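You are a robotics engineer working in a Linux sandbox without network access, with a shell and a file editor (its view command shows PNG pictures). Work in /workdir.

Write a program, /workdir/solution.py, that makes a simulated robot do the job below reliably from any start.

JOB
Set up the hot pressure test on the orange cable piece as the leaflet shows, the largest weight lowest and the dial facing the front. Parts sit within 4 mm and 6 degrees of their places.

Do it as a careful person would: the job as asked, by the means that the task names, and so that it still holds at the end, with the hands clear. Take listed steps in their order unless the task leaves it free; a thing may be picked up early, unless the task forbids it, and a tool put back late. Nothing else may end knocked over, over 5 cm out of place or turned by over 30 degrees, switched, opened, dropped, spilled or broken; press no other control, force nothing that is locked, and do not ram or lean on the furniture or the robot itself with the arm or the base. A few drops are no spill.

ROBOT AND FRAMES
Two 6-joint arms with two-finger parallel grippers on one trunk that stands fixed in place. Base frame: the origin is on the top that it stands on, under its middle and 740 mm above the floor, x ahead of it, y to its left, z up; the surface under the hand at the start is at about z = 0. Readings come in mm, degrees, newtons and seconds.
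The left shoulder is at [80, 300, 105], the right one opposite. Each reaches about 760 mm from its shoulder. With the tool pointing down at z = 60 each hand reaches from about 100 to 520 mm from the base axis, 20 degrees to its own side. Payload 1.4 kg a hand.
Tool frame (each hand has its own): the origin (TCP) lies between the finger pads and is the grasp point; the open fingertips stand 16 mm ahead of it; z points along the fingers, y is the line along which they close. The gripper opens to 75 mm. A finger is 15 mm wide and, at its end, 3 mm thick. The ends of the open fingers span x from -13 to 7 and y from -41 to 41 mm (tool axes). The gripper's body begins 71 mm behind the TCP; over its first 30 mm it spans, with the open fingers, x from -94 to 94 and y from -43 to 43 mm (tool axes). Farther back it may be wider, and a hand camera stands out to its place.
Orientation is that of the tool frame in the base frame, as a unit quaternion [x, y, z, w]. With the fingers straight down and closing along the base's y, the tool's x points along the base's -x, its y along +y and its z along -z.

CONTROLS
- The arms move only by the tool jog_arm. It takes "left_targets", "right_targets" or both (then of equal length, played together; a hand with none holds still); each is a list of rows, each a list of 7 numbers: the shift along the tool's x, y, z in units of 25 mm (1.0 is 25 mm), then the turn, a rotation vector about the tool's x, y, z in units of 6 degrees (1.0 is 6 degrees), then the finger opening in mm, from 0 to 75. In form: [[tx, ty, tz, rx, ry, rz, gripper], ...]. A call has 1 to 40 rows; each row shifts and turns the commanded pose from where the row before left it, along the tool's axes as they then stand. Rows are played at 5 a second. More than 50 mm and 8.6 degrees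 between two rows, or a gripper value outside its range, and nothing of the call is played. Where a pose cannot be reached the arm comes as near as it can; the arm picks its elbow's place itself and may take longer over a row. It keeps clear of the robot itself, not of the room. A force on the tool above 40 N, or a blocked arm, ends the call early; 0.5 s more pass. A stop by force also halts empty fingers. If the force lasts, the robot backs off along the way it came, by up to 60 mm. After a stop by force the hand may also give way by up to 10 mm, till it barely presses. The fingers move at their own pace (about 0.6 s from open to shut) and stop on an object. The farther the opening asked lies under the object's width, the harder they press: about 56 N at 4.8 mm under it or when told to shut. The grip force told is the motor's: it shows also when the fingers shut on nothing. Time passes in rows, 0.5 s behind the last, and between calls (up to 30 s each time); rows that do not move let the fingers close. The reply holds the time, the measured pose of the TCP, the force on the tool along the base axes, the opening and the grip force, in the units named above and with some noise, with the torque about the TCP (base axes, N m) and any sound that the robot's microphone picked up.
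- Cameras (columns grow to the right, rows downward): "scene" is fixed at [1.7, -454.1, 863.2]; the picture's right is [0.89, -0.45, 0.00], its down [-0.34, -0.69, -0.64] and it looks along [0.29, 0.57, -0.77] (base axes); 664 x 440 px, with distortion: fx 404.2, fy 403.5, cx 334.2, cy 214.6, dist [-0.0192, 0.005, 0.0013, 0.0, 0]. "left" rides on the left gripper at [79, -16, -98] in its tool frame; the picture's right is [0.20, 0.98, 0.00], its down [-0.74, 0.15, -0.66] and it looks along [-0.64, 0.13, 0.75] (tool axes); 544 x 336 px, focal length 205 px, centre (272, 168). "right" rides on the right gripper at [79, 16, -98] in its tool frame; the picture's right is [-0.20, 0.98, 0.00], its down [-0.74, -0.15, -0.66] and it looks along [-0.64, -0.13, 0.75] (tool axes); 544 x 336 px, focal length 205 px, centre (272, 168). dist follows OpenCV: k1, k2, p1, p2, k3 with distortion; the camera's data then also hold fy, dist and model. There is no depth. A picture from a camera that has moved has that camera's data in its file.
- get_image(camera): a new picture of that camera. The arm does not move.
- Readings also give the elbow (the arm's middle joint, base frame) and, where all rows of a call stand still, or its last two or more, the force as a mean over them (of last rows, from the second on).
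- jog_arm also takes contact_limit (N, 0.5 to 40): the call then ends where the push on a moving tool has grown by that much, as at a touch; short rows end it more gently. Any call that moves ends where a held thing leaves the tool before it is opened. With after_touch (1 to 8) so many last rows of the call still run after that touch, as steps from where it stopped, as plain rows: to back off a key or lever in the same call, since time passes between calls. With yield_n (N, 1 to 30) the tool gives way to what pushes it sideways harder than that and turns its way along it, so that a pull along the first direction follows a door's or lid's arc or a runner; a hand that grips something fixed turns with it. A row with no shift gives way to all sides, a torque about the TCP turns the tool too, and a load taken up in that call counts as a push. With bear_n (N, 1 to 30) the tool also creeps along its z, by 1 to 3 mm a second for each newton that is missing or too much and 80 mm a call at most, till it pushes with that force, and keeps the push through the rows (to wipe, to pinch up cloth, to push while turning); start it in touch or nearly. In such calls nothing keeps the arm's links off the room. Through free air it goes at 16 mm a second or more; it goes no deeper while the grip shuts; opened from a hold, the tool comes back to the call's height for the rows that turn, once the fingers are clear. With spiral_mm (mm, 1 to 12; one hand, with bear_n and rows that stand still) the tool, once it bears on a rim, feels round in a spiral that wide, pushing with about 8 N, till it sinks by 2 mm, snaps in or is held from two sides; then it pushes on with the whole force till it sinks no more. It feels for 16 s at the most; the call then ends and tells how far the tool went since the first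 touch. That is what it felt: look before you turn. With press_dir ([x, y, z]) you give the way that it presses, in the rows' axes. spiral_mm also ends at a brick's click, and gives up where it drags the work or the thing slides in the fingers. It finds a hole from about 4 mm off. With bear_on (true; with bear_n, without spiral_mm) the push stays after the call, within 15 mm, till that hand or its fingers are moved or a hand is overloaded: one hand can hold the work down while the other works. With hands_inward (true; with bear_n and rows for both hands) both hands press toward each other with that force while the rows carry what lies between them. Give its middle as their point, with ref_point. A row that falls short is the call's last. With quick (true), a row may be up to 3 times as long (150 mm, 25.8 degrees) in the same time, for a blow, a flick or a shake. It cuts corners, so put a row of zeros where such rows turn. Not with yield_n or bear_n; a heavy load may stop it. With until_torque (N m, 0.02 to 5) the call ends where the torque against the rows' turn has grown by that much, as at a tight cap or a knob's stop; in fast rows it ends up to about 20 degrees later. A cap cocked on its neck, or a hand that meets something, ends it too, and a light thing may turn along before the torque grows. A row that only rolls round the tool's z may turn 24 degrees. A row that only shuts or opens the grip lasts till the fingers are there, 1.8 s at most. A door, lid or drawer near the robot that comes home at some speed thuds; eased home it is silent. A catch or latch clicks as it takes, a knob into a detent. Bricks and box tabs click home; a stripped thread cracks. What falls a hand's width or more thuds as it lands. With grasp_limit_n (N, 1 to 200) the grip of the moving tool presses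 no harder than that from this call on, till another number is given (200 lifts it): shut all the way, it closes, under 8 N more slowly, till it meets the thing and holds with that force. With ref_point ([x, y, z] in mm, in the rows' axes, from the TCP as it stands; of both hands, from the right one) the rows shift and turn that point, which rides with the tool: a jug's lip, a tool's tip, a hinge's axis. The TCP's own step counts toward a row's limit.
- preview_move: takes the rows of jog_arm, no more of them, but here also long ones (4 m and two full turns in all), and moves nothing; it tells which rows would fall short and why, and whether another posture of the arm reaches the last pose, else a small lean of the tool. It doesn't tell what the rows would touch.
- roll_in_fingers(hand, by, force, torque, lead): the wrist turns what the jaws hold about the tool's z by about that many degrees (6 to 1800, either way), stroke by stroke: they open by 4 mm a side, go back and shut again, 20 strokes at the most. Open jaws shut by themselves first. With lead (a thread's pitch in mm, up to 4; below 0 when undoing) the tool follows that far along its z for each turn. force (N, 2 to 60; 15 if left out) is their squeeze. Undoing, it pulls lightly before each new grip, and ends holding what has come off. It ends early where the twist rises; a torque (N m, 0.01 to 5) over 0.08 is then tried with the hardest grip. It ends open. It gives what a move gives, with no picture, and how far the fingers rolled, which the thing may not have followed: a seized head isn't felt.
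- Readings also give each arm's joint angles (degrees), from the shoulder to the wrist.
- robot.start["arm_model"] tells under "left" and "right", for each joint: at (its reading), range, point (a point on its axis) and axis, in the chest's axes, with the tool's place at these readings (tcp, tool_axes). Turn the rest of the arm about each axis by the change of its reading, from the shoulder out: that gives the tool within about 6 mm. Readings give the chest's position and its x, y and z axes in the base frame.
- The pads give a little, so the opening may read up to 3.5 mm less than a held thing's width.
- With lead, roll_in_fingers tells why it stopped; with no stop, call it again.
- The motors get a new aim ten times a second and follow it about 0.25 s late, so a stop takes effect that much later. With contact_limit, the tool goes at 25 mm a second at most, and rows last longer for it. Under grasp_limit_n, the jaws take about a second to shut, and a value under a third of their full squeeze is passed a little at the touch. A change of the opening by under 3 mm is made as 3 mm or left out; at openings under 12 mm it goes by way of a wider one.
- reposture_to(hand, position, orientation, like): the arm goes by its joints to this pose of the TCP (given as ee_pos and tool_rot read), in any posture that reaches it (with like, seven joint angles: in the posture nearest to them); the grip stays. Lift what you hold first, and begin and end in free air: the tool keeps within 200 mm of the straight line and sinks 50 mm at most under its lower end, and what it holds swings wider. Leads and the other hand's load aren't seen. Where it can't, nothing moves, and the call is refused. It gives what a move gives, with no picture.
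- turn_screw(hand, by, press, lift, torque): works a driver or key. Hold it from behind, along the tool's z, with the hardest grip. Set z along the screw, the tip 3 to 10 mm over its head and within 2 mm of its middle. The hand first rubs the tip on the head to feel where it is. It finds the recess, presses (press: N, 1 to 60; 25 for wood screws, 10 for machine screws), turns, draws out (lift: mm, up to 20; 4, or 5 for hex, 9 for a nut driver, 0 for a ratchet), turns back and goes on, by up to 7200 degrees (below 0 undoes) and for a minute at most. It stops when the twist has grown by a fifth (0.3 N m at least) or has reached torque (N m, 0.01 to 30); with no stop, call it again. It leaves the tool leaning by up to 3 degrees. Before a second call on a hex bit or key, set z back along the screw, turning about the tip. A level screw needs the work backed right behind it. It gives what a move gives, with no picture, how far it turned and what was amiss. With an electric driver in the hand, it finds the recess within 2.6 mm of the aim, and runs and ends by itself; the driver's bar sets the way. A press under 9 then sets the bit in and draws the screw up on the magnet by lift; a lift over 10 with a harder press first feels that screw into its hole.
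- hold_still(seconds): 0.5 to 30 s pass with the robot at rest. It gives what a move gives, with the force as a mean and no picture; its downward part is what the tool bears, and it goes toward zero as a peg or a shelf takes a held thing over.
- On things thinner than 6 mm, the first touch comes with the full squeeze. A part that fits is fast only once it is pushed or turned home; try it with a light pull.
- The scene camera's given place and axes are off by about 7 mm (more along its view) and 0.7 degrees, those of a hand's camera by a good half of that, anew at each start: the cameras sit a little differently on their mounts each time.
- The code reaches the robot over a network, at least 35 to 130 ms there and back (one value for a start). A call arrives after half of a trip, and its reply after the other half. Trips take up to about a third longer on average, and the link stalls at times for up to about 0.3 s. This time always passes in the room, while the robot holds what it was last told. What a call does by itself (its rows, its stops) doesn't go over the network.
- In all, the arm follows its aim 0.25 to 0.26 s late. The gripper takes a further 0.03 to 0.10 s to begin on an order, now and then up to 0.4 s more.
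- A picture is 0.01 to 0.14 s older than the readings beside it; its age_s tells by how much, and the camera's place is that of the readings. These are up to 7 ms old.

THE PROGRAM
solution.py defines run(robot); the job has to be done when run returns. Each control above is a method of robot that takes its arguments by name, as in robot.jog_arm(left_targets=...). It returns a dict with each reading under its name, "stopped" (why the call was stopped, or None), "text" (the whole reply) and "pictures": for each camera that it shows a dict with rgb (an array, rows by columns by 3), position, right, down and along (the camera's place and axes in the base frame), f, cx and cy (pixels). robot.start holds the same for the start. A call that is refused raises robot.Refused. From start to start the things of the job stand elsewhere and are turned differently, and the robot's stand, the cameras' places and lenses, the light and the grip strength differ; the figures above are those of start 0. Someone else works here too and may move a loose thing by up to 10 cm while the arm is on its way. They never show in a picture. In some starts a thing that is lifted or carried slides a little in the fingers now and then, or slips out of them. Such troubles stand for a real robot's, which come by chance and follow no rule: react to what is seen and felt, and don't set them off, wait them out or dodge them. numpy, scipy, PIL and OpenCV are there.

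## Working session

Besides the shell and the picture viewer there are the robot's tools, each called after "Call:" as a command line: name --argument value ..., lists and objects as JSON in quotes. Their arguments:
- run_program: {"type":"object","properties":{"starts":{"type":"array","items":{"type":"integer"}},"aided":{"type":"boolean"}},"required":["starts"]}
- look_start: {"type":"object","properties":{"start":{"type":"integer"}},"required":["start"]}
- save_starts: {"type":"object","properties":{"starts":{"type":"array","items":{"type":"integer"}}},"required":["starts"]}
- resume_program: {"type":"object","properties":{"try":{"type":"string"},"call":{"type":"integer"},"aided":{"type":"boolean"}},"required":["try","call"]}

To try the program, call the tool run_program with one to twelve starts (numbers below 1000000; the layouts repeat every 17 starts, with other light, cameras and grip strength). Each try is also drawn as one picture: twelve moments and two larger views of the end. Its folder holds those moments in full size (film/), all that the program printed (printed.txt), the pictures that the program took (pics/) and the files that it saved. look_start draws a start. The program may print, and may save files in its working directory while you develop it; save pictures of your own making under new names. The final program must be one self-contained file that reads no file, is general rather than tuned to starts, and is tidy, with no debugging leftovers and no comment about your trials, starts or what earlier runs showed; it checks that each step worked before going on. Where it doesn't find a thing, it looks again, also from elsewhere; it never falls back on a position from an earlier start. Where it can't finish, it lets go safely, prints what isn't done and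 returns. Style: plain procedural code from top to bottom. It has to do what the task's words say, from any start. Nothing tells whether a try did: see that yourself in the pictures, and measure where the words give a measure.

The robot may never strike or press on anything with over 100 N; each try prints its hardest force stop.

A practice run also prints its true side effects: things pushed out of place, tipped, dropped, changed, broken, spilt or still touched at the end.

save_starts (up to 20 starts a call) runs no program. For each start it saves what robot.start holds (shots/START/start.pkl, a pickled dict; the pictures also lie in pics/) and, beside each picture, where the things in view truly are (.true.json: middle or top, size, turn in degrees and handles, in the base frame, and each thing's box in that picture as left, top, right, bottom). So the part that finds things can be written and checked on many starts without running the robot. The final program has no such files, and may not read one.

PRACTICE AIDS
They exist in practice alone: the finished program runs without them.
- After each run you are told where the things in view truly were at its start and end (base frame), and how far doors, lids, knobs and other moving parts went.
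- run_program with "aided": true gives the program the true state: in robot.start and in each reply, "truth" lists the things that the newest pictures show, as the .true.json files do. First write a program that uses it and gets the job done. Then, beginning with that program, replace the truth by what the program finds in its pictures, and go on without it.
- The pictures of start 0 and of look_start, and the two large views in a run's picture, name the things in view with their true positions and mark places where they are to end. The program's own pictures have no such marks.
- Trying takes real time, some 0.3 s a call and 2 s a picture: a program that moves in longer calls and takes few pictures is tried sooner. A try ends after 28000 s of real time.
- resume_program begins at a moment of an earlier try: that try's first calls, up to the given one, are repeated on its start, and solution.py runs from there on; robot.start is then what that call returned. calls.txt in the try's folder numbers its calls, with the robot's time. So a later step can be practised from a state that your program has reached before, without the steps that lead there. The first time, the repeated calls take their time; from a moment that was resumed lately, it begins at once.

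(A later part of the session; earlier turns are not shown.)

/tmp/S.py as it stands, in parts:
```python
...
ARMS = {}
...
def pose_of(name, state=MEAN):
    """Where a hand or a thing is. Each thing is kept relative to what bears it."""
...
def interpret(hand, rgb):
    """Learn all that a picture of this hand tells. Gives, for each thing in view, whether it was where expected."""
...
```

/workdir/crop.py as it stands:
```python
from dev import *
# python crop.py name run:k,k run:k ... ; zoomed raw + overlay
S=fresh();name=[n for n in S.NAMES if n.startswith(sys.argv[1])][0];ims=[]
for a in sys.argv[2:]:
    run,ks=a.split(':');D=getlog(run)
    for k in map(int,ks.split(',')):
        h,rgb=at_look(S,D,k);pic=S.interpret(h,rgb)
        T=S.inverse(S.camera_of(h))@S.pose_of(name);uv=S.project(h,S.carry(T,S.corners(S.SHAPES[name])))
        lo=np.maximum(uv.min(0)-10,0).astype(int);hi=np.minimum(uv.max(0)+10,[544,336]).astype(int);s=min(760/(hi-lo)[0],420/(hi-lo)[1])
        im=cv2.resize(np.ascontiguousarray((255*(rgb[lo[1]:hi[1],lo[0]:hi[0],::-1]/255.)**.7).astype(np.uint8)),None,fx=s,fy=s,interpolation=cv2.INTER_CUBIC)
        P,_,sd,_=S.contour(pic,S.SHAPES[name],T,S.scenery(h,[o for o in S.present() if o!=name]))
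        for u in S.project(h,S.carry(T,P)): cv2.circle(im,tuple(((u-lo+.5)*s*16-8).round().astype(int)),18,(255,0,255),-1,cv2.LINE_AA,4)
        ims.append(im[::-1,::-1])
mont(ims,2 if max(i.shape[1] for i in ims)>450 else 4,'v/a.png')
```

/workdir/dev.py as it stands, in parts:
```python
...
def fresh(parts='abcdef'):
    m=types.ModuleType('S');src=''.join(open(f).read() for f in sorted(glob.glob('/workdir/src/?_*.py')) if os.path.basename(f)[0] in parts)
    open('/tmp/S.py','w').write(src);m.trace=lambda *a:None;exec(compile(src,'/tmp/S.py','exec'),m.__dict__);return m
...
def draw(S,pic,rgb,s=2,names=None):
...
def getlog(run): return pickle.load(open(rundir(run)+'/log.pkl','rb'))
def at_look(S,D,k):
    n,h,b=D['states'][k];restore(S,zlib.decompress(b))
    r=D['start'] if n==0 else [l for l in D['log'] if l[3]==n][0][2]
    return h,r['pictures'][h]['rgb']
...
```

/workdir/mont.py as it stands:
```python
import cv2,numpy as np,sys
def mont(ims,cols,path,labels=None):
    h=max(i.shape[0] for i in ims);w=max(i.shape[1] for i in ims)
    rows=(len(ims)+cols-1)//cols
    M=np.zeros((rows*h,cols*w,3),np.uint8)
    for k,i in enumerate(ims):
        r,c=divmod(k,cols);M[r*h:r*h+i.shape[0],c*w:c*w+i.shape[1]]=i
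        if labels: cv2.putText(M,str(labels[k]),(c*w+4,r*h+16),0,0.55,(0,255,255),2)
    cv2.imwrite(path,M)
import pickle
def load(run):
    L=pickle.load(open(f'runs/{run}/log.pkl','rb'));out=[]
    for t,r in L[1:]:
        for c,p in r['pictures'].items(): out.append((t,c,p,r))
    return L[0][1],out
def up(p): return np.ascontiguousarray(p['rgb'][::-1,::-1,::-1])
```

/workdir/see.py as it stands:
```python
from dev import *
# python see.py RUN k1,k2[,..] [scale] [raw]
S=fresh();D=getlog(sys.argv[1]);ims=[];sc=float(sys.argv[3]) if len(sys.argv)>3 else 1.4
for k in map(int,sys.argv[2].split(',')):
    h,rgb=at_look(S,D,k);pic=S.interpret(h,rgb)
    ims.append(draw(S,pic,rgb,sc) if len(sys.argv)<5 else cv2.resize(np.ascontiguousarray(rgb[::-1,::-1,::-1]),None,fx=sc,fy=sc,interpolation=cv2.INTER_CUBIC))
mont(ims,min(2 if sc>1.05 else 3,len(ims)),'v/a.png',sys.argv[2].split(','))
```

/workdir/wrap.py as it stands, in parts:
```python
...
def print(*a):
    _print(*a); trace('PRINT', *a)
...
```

View /workdir/v/a.png

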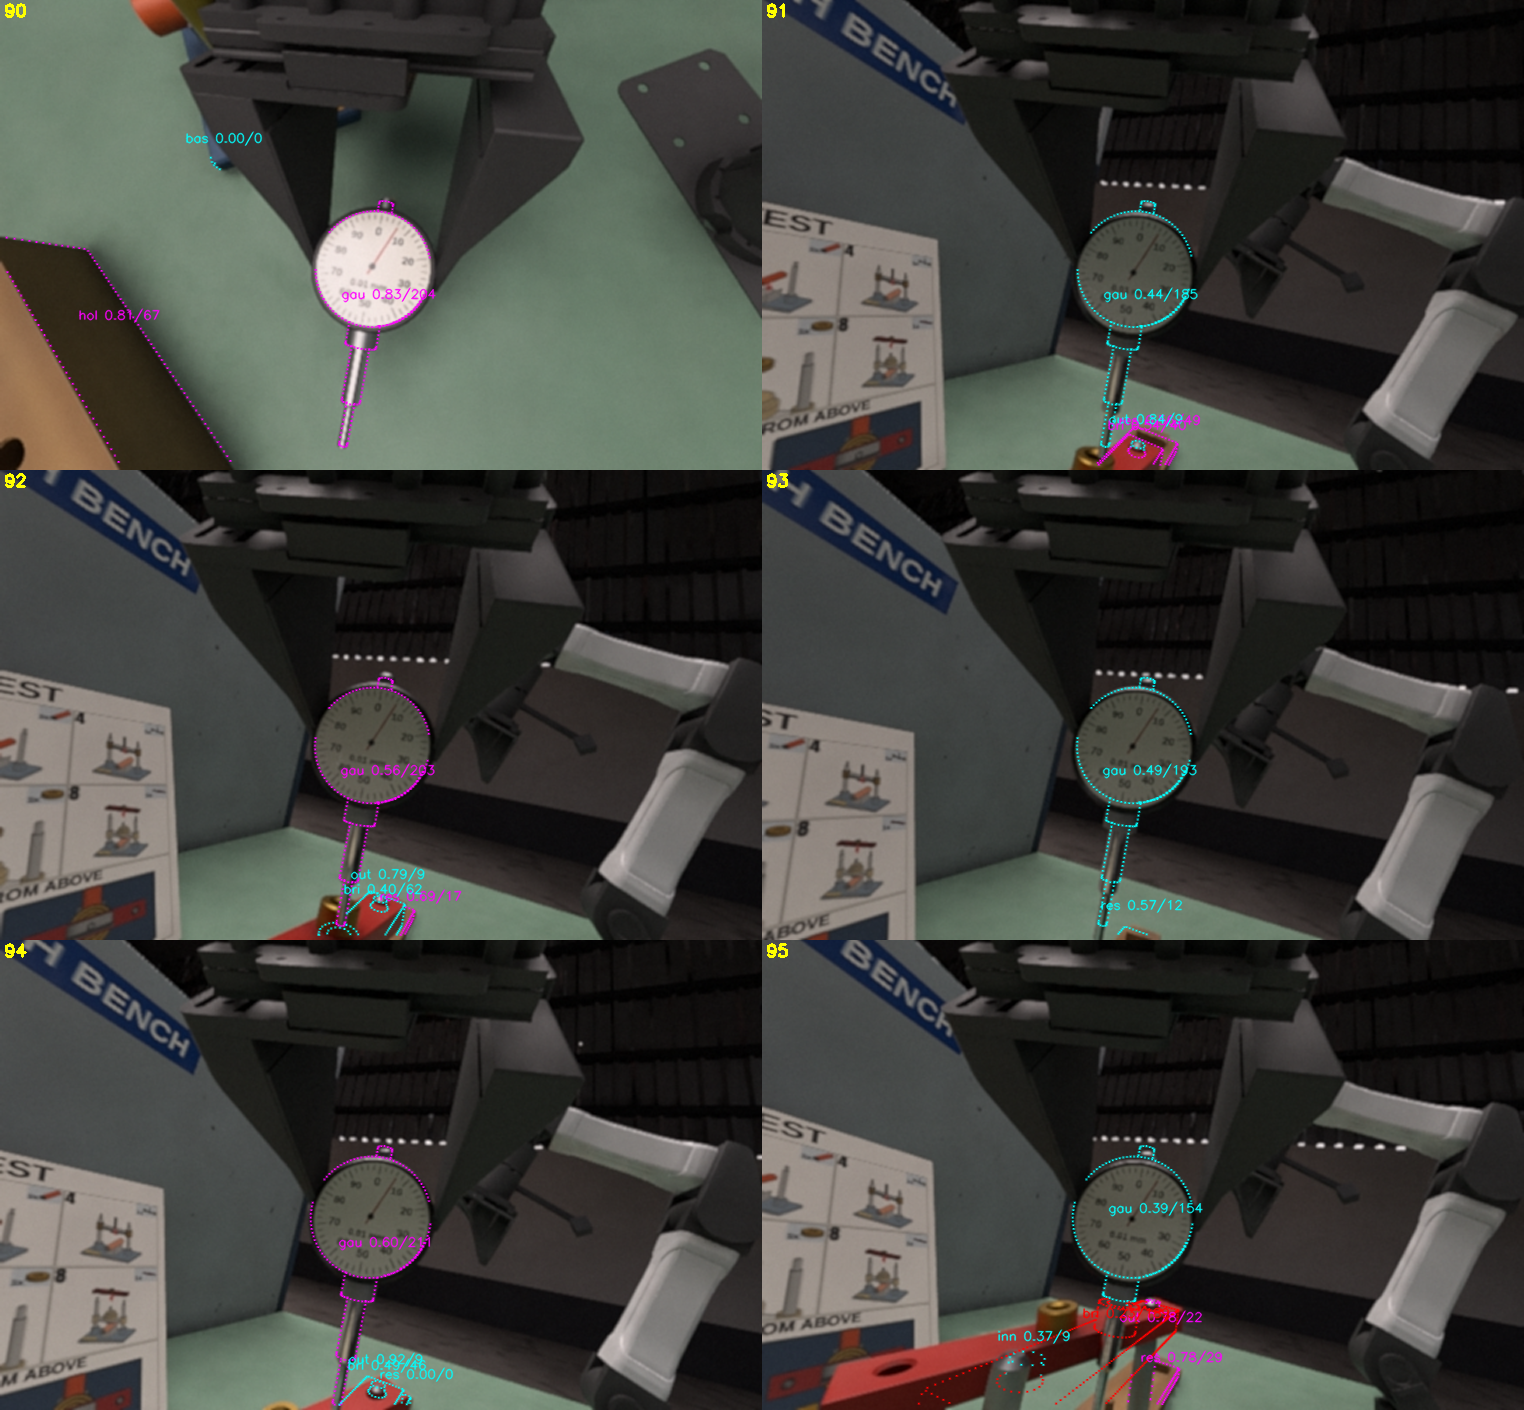

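```bash
cd /workdir; export OMP_NUM_THREADS=1; cat > calls.py <<'E'
from dev import *
S=fresh();D=getlog(sys.argv[1]);a,b=map(int,sys.argv[2:4])
for n,k,r,i in D['log']:
    if a<=i<=b:
        if n=='get_image': print(i,'image',k);continue
        h='left' if 'left_targets' in k else 'right';R=np.array(k[h+'_targets'])
        print(i,h[0],len(R),'sum',(R[:,:6].sum(0)*[25,25,25,6,6,6]).round(1),'g%.0f'%R[-1,6],'->',np.array(r[h+'_ee_pos']),'q',np.array(r[h+'_joint angles']).round()[[0,1,3,4,5,6]] if h+'_joint angles' in r else '','F',np.array(r[h+'_wrist_force']).round(),r[h+'_finger_gap'],*[x[-110:] for x in r['text'].split('\n') if 'reach' in x or 'sound' in x.lower() or 'stop' in x])
E
python calls.py 014_start10 25 40; python calls.py 014_start4 92 95; python see.py 014_start4 1,4,12,39 1.4
```

```text
25 l 31 sum [ 252.9 -352.3  -41.6   43.3   15.3  127.4] g0 -> [301.3 123.7 166.1] q [35.  8. 85. 78. 89.  4.] F [-0.  1.  0.] 10.8
26 image {'camera': 'left'}
27 l 3 sum [ 3.4  1.8  7.5  0.2 -1.1 -0.2] g0 -> [302.  124.5 152.6] q [35.  8. 89. 75. 89.  4.] F [ 2. -2.  0.] 10.8
28 l 2 sum [ 3.  -0.6 -2.2 -0.1  0.6  0.2] g0 -> [300.8 124.  152.7] q [35.  8. 89. 75. 89.  4.] F [ 3. -2.  1.] 10.8
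29 l 2 sum [ 0.   0.6  0.4  0.2  0.3 -0. ] g0 -> [301.4 124.4 152.6] q [35.  8. 89. 75. 89.  4.] F [ 2. -1. -1.] 10.8
30 l 2 sum [ 1.2 -0.5 -0.8 -0.2  0.1  0.1] g0 -> [301.2 124.4 152.8] q [35.  8. 89. 75. 89.  4.] F [ 2. -2. -2.] 10.8
31 l 2 sum [ 0.8 -0.1 -0.1  0.   0.2 -0.1] g0 -> [300.9 124.5 152.8] q [35.  8. 89. 75. 89.  4.] F [ 2. -1. -1.] 10.8
32 l 2 sum [ 0.5 -0.1 -0.3  0.1  0.1  0. ] g0 -> [300.7 124.7 152.9] q [35.  8. 89. 75. 89.  4.] F [ 0. -0. -2.] 10.8
33 l 8 sum [ -2.5   1.7 -13.5  -2.7  -0.6 -15.3] g0 -> [292.9 128.4 174.9] q [34.  7. 85. 81. 91. 18.] F [1. 0. 4.] 10.8
34 image {'camera': 'left'}
35 l 4 sum [ 0.2 -1.8 20.8 -0.   0.9  0.3] g0 -> [290.4 129.9 174. ] q [34.  5. 87. 79. 91. 18.] F [ 0. -0. 16.] 10.8
36 l 4 sum [-0.2  0.3  5.6 -0.3  0.5 -0. ] g0 -> [290.3 129.9 173.6] q [34.  5. 87. 79. 91. 18.] F [ 0. -0. 19.] 10.8
37 l 4 sum [-0.3  0.1  5.4 -0.2  0.5 -0. ] g0 -> [290.2 129.5 173.3] q [34.  5. 87. 79. 91. 18.] F [ 0.  1. 21.] 10.8
38 l 4 sum [-0.5  0.4  5.3 -0.2  0.5 -0. ] g0 -> [290.7 129.2 172.3] q [34.  5. 87. 79. 91. 18.] F [-2.  1. 24.] 10.8
39 l 4 sum [-0.7  0.   5.2 -0.3  0.4 -0.2] g0 -> [290.8 129.6 169.9] q [34.  6. 88. 79. 91. 18.] F [-2.  1. 26.] 10.8
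40 l 4 sum [-0.8 -0.3  4.9 -0.2  0.4  0.1] g0 -> [291.6 129.3 168.7] q [34.  6. 88. 78. 91. 18.] F [-2.  1. 27.] 10.8
92 r 4 sum [0. 0. 0. 0. 0. 0.] g32 -> [ 205.4 -177.   262.5] q [ 40. -22.  90.  86.  90.   0.] F [ 1. -0.  1.] 31.6
93 l 17 sum [112.  279.3 -69.9 -23.7  -0.5 -63.5] g75 -> [248.2 301.7 264.1] q [ -1. -23.  90.  86.  89.  -1.] F [0. 0. 1.] 75.1
94 r 40 sum [  29.7 -200.9  101.4   80.     0.4  106.2] g32 -> [ 206.8 -402.7  182.5] q [-51. -35. 118.  72.  82.  39.] F [1. 2. 1.] 31.6 stops so far: 1, the hardest at 40 N ol passed its limit at 40 N (the readings are from after the stop); the commanded pose is now the measured one
95 r 11 sum [ 24.9 -50.3  66.1  22.2  17.9   0.5] g32 -> [ 197.2 -393.5  175.8] q [-51. -38. 120.  73.  83.  37.] F [0. 1. 1.] 31.6 stops so far: 2, the hardest at 53 N ol passed its limit at 53 N (the readings are from after the stop); the commanded pose is now the measured one
```

View /workdir/v/a.png

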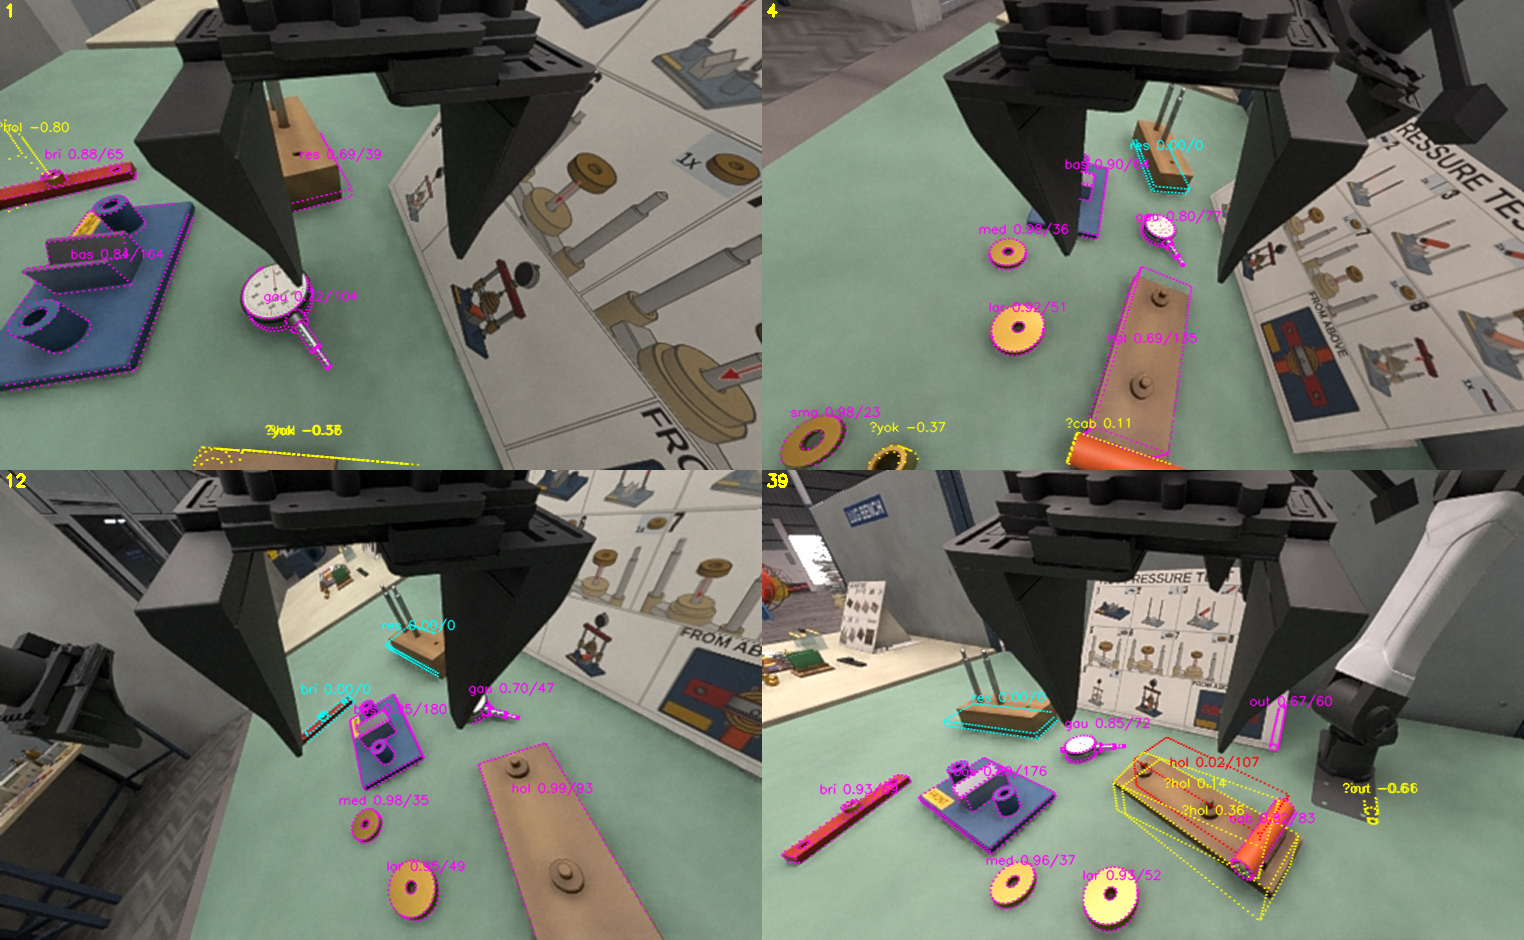

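```bash
cd /workdir; export OMP_NUM_THREADS=1; ls runs/014_start10/film | head -20; python - <<'E'
from dev import *
fs=sorted(glob.glob('runs/014_start10/film/*'))
S=fresh();D=getlog('014_start10');ims=[]
for k in (11,12):
    h,rgb=at_look(S,D,k);pic=S.interpret(h,rgb);ims.append(draw(S,pic,rgb,1.3));print(S.ARMS['left']['q'],S.ARMS['right']['q'],S.pose_of('right')[:3,3])
mont([cv2.imread(fs[i]) for i in (6,8)]+ims,2,'v/a.png')
E
```

```text
00_0s.png
01_6s.png
02_23s.png
03_34s.png
04_48s.png
05_61s.png
06_72s.png
07_77s.png
08_88s.png
09_95s.png
10_108s.png
11_110s.png
[-34.98   8.32  85.41  77.86  -0.9   -4.25] [ -0.22 -22.28  90.38  86.13  -0.13  -0.25] [ 248.05 -299.36  261.19]
[-34.12   7.19  84.7   80.86   0.86 -18.28] [ -0.22 -22.3   90.39  86.14  -0.13  -0.25] [ 247.95 -299.6   261.38]
```

View /workdir/v/a.png

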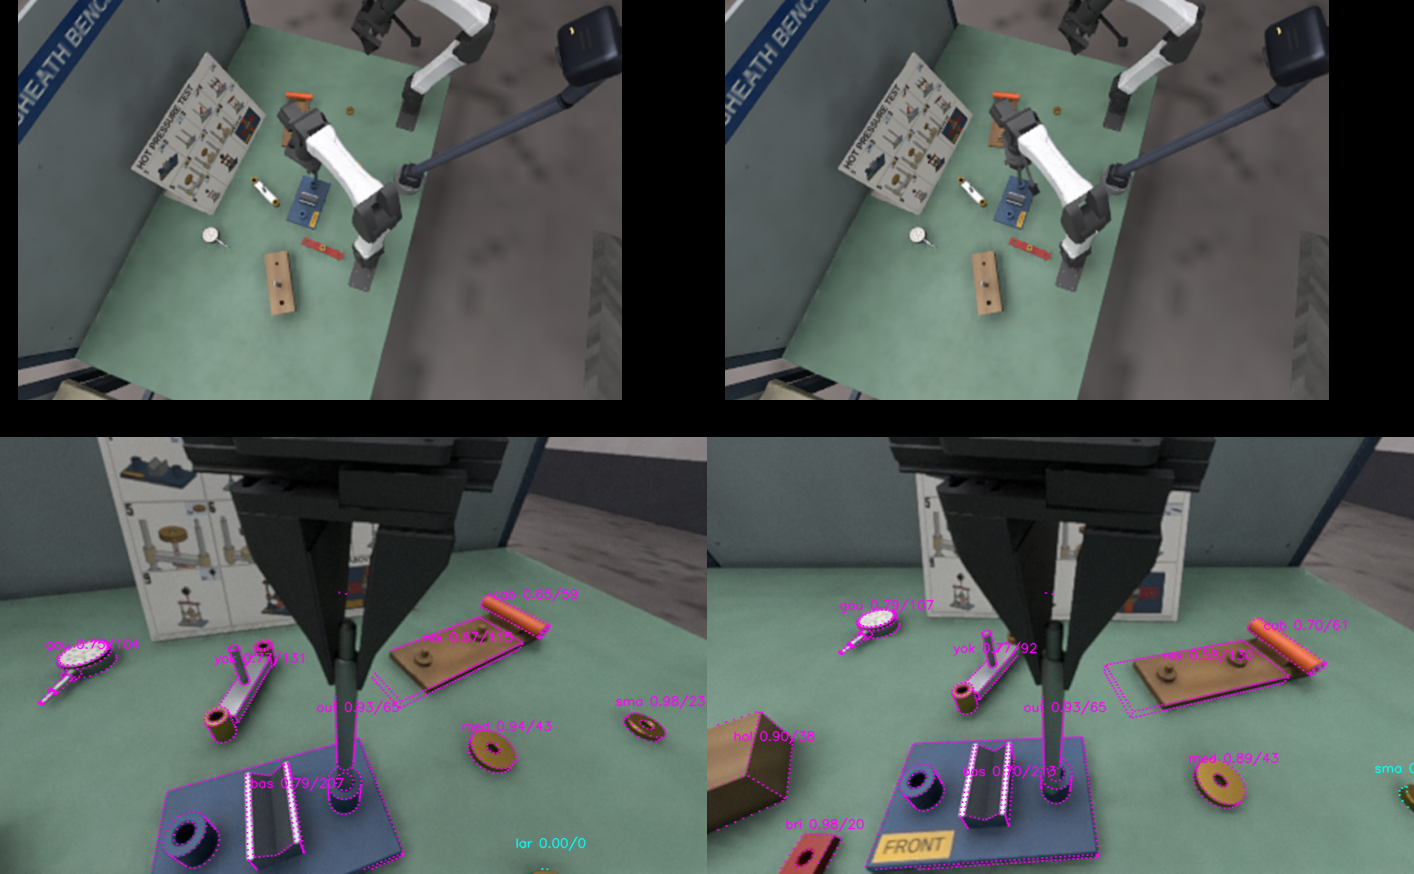

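```bash
cd /workdir; export OMP_NUM_THREADS=1; python crop.py outer 014_start10:8,9,10,11 014_start1:9,10,11,12; grep -n "outer rod\|look [0-9]* " runs/014_start1/printed.txt | sed -n 1,24p | cut -c1-120; python calls.py 014_start10 20 25
```

```text
1:[0 2s]    look 0 l hol+76/167
2:[0 2s]    look 1 r res+96/117 cab+78/101
3:[2 3s]    look 2 l hol+76/146 out+77/67 inn+56/70
4:[4 4s]    look 3 r res+98/52 cab+85/93
5:[6 5s]    look 4 l hol+98/36 res+94/133 cab+78/74 bri+93/121 sma+90/14
6:[8 7s]    look 5 l hol+98/28 res+98/32 bri+93/67 sma+67/21 bas+75/165 lar+95/34 yok+73/110 med+87/19
7:[10 7s]    look 6 r res+92/150 cab+82/97
8:[12 8s]    look 7 l hol+94/120 out+89/29 inn+58/67
9:[14 9s]    look 8 l bas?49/98 res+99/70 yok+90/131 lar+96/44 med+81/41 sma+98/23
10:[16 10s]    look 9 r bas+83/66 res+96/106 bri+86/83 cab+95/71 yok+71/121 lar+93/60 med+72/50 sma+90/36
11:[18 10s]    look 10 l 
12:[20 11s]    look 11 l hol+91/128 out+86/68 inn+68/48
13:[22 12s]    look 12 r bas+84/209 yok+76/118 gau+93/83
15:[22 13s] direct outer rod 131 111.71
16:[22 13s] plan outer rod left 12 base lean 29.62
17:[25 13s]    look 13 l bas+91/170 hol+99/132 bri+90/82 yok+70/82 gau+92/40 out+65/54 inn+66/45
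18:[25 13s] pick outer rod off [-0.6 -0.3 -0.1 -0.2 -0.   0.2] to go [ 10.9 -31.1 -61.3   0.7   0.1  -0.1]
19:[28 14s]    look 14 l bas+84/214 hol+96/162 bri+81/77 yok+70/81 gau+88/42 out+87/57 inn+81/40
20:[28 14s] pick outer rod off [-0.5 -0.6 -0.1 -0.2 -0.   0.2] to go [ 0.5 -0.2  1.8  0.2 -0.3 -0.3]
22:[31 14s]    look 15 l bas+87/211 hol+97/122 bri+86/80 yok+69/85 out+82/68 inn+89/19
23:[31 14s] insert outer rod merit 26.9
24:[34 15s]    look 16 l bas+97/89 res+63/100 bri+96/117 cab+77/35 yok+68/104 lar+99/48 med+82/25 sma+98/24 out+95/78
26:[41 16s]    look 17 l bas+97/98 res+76/98 bri+93/119 cab+79/37 yok+74/107 lar+98/48 med+79/22 sma+98/24 out+98/75
30:[51 17s]    look 18 l bas+96/164 res+86/78 bri+95/129 cab+81/33 yok+85/141 lar+99/46 med+96/20 sma+94/27 out+94/45
20 l 2 sum [-0.5  0.4 -6.8  0.7 -0.5  0. ] g32 -> [265.3 508.1 107.2] q [-48.   5. 103.  67.  98.  55.] F [-2. -0. -1.] 31.7
21 l 2 sum [-1.  -1.5  1.7 -0.  -0.1 -0.1] g32 -> [265.1 508.8 107.2] q [-48.   5. 103.  67.  98.  55.] F [ 1. -0. -0.] 31.7
22 l 4 sum [0. 0. 0. 0. 0. 0.] g0 -> [265.2 508.9 107.2] q [-48.   5. 103.  67.  98.  55.] F [-1. -0.  1.] 10.8
23 l 8 sum [ -7.1  -0.5 -50.6  -0.7   0.5   0.1] g0 -> [265.1 508.3 158.3] q [-48.   5.  90.  79.  98.  55.] F [-1. -2. -2.] 10.8
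24 image {'camera': 'left'}
25 l 31 sum [ 252.9 -352.3  -41.6   43.3   15.3  127.4] g0 -> [301.3 123.7 166.1] q [35.  8. 85. 78. 89.  4.] F [-0.  1.  0.] 10.8Traceback (most recent call last):
  File "/workdir/crop.py", line 10, in <module>
    im=cv2.resize(np.ascontiguousarray((255*(rgb[lo[1]:hi[1],lo[0]:hi[0],::-1]/255.)**.7).astype(np.uint8)),None,fx=s,fy=s,interpolation=cv2.INTER_CUBIC)
cv2.error: OpenCV(4.12.0) /io/opencv/modules/imgproc/src/resize.cpp:4208: error: (-215:Assertion failed) !ssize.empty() in function 'resize'
```

View /workdir/v/a.png

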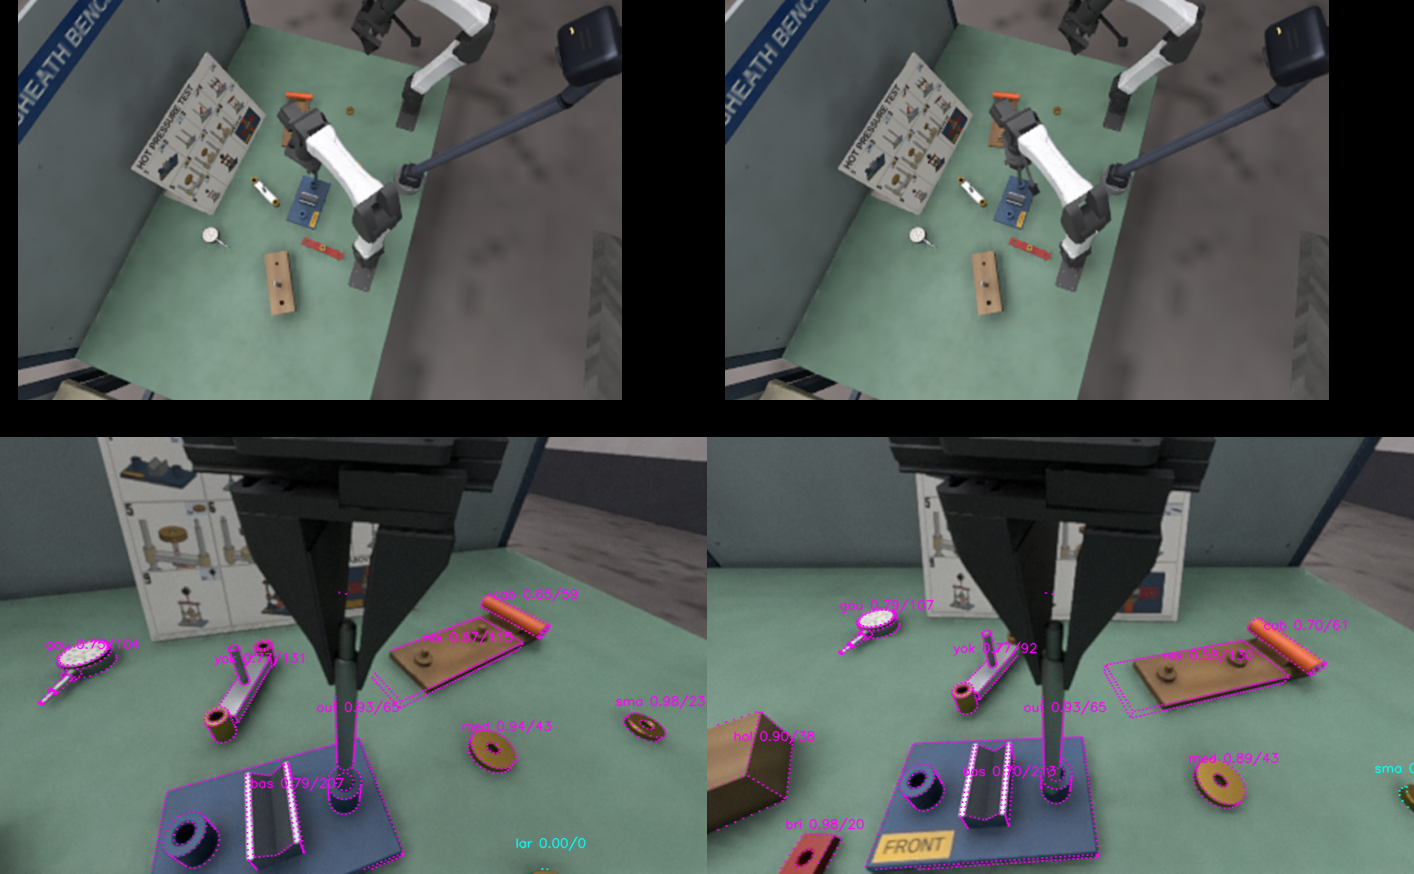

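```bash
cd /workdir; export OMP_NUM_THREADS=1; python crop.py outer 014_start10:8,9,10,11 014_start1:14,15,16,17
```

```text
(no output)
```

View /workdir/v/a.png

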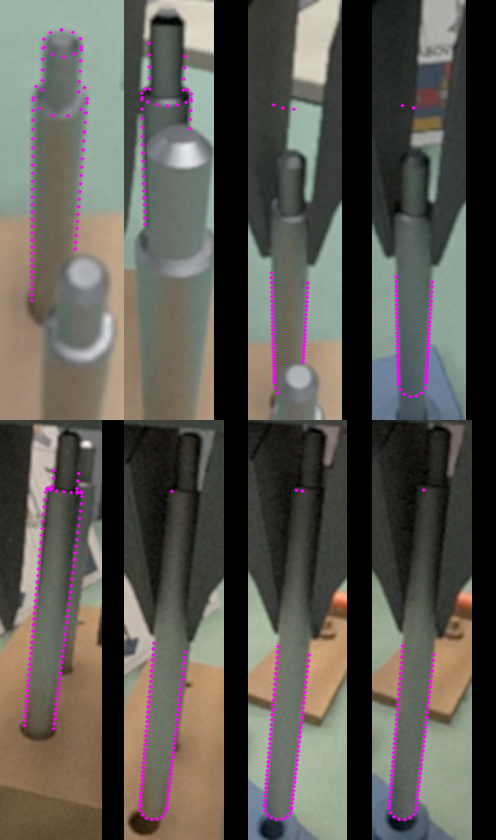

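```bash
cd /workdir; python - <<'E'
import re,glob,numpy as np,collections
S=collections.defaultdict(list)
for f in ['runs/014_start1','runs/014_start13','runs/012_start13','runs/012_start1','runs/012_start9','runs/012_start0']:
    for l in open(f+'/printed.txt'):
        if '  look ' in l:
            for n,v,s,c in re.findall(r'([a-z]{3})([-+?])(\d+)/(\d+)',l): S[n].append((int(s),int(c)))
for n,v in S.items():
    v=np.array(v);print(n,len(v),np.percentile(v[v[:,1]>25,0],[1,3,10,25,50,75]).round(), 'small',np.percentile(v[v[:,1]<=25,0],[3,10,50]).round())
E
python see.py 014_start2 81,84,85,86 1.4
```

```text
hol 237 [74. 76. 82. 93. 95. 98.] small [54. 86. 98.]
res 285 [55. 59. 68. 81. 90. 96.] small [55. 73. 98.]
cab 253 [68. 71. 75. 79. 86. 94.] small [77. 84. 94.]
out 250 [46. 53. 66. 77. 87. 93.] small [45. 57. 84.]
inn 224 [46. 52. 62. 73. 85. 91.] small [73. 76. 88.]
bri 161 [49. 69. 74. 85. 93. 95.] small [82. 86. 97.]
sma 184 [59. 81. 88. 93. 96. 98.] small [73. 84. 96.]
bas 282 [59. 63. 67. 76. 83. 90.] small [79. 84. 98.]
lar 183 [67. 74. 86. 92. 96. 98.] small [66. 70. 95.]
yok 244 [65. 68. 72. 76. 82. 88.] small [22. 30. 72.]
med 180 [68. 72. 85. 90. 96. 98.] small [75. 78. 89.]
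gau 126 [23. 46. 55. 70. 80. 91.] small [ 2. 24. 82.]
```

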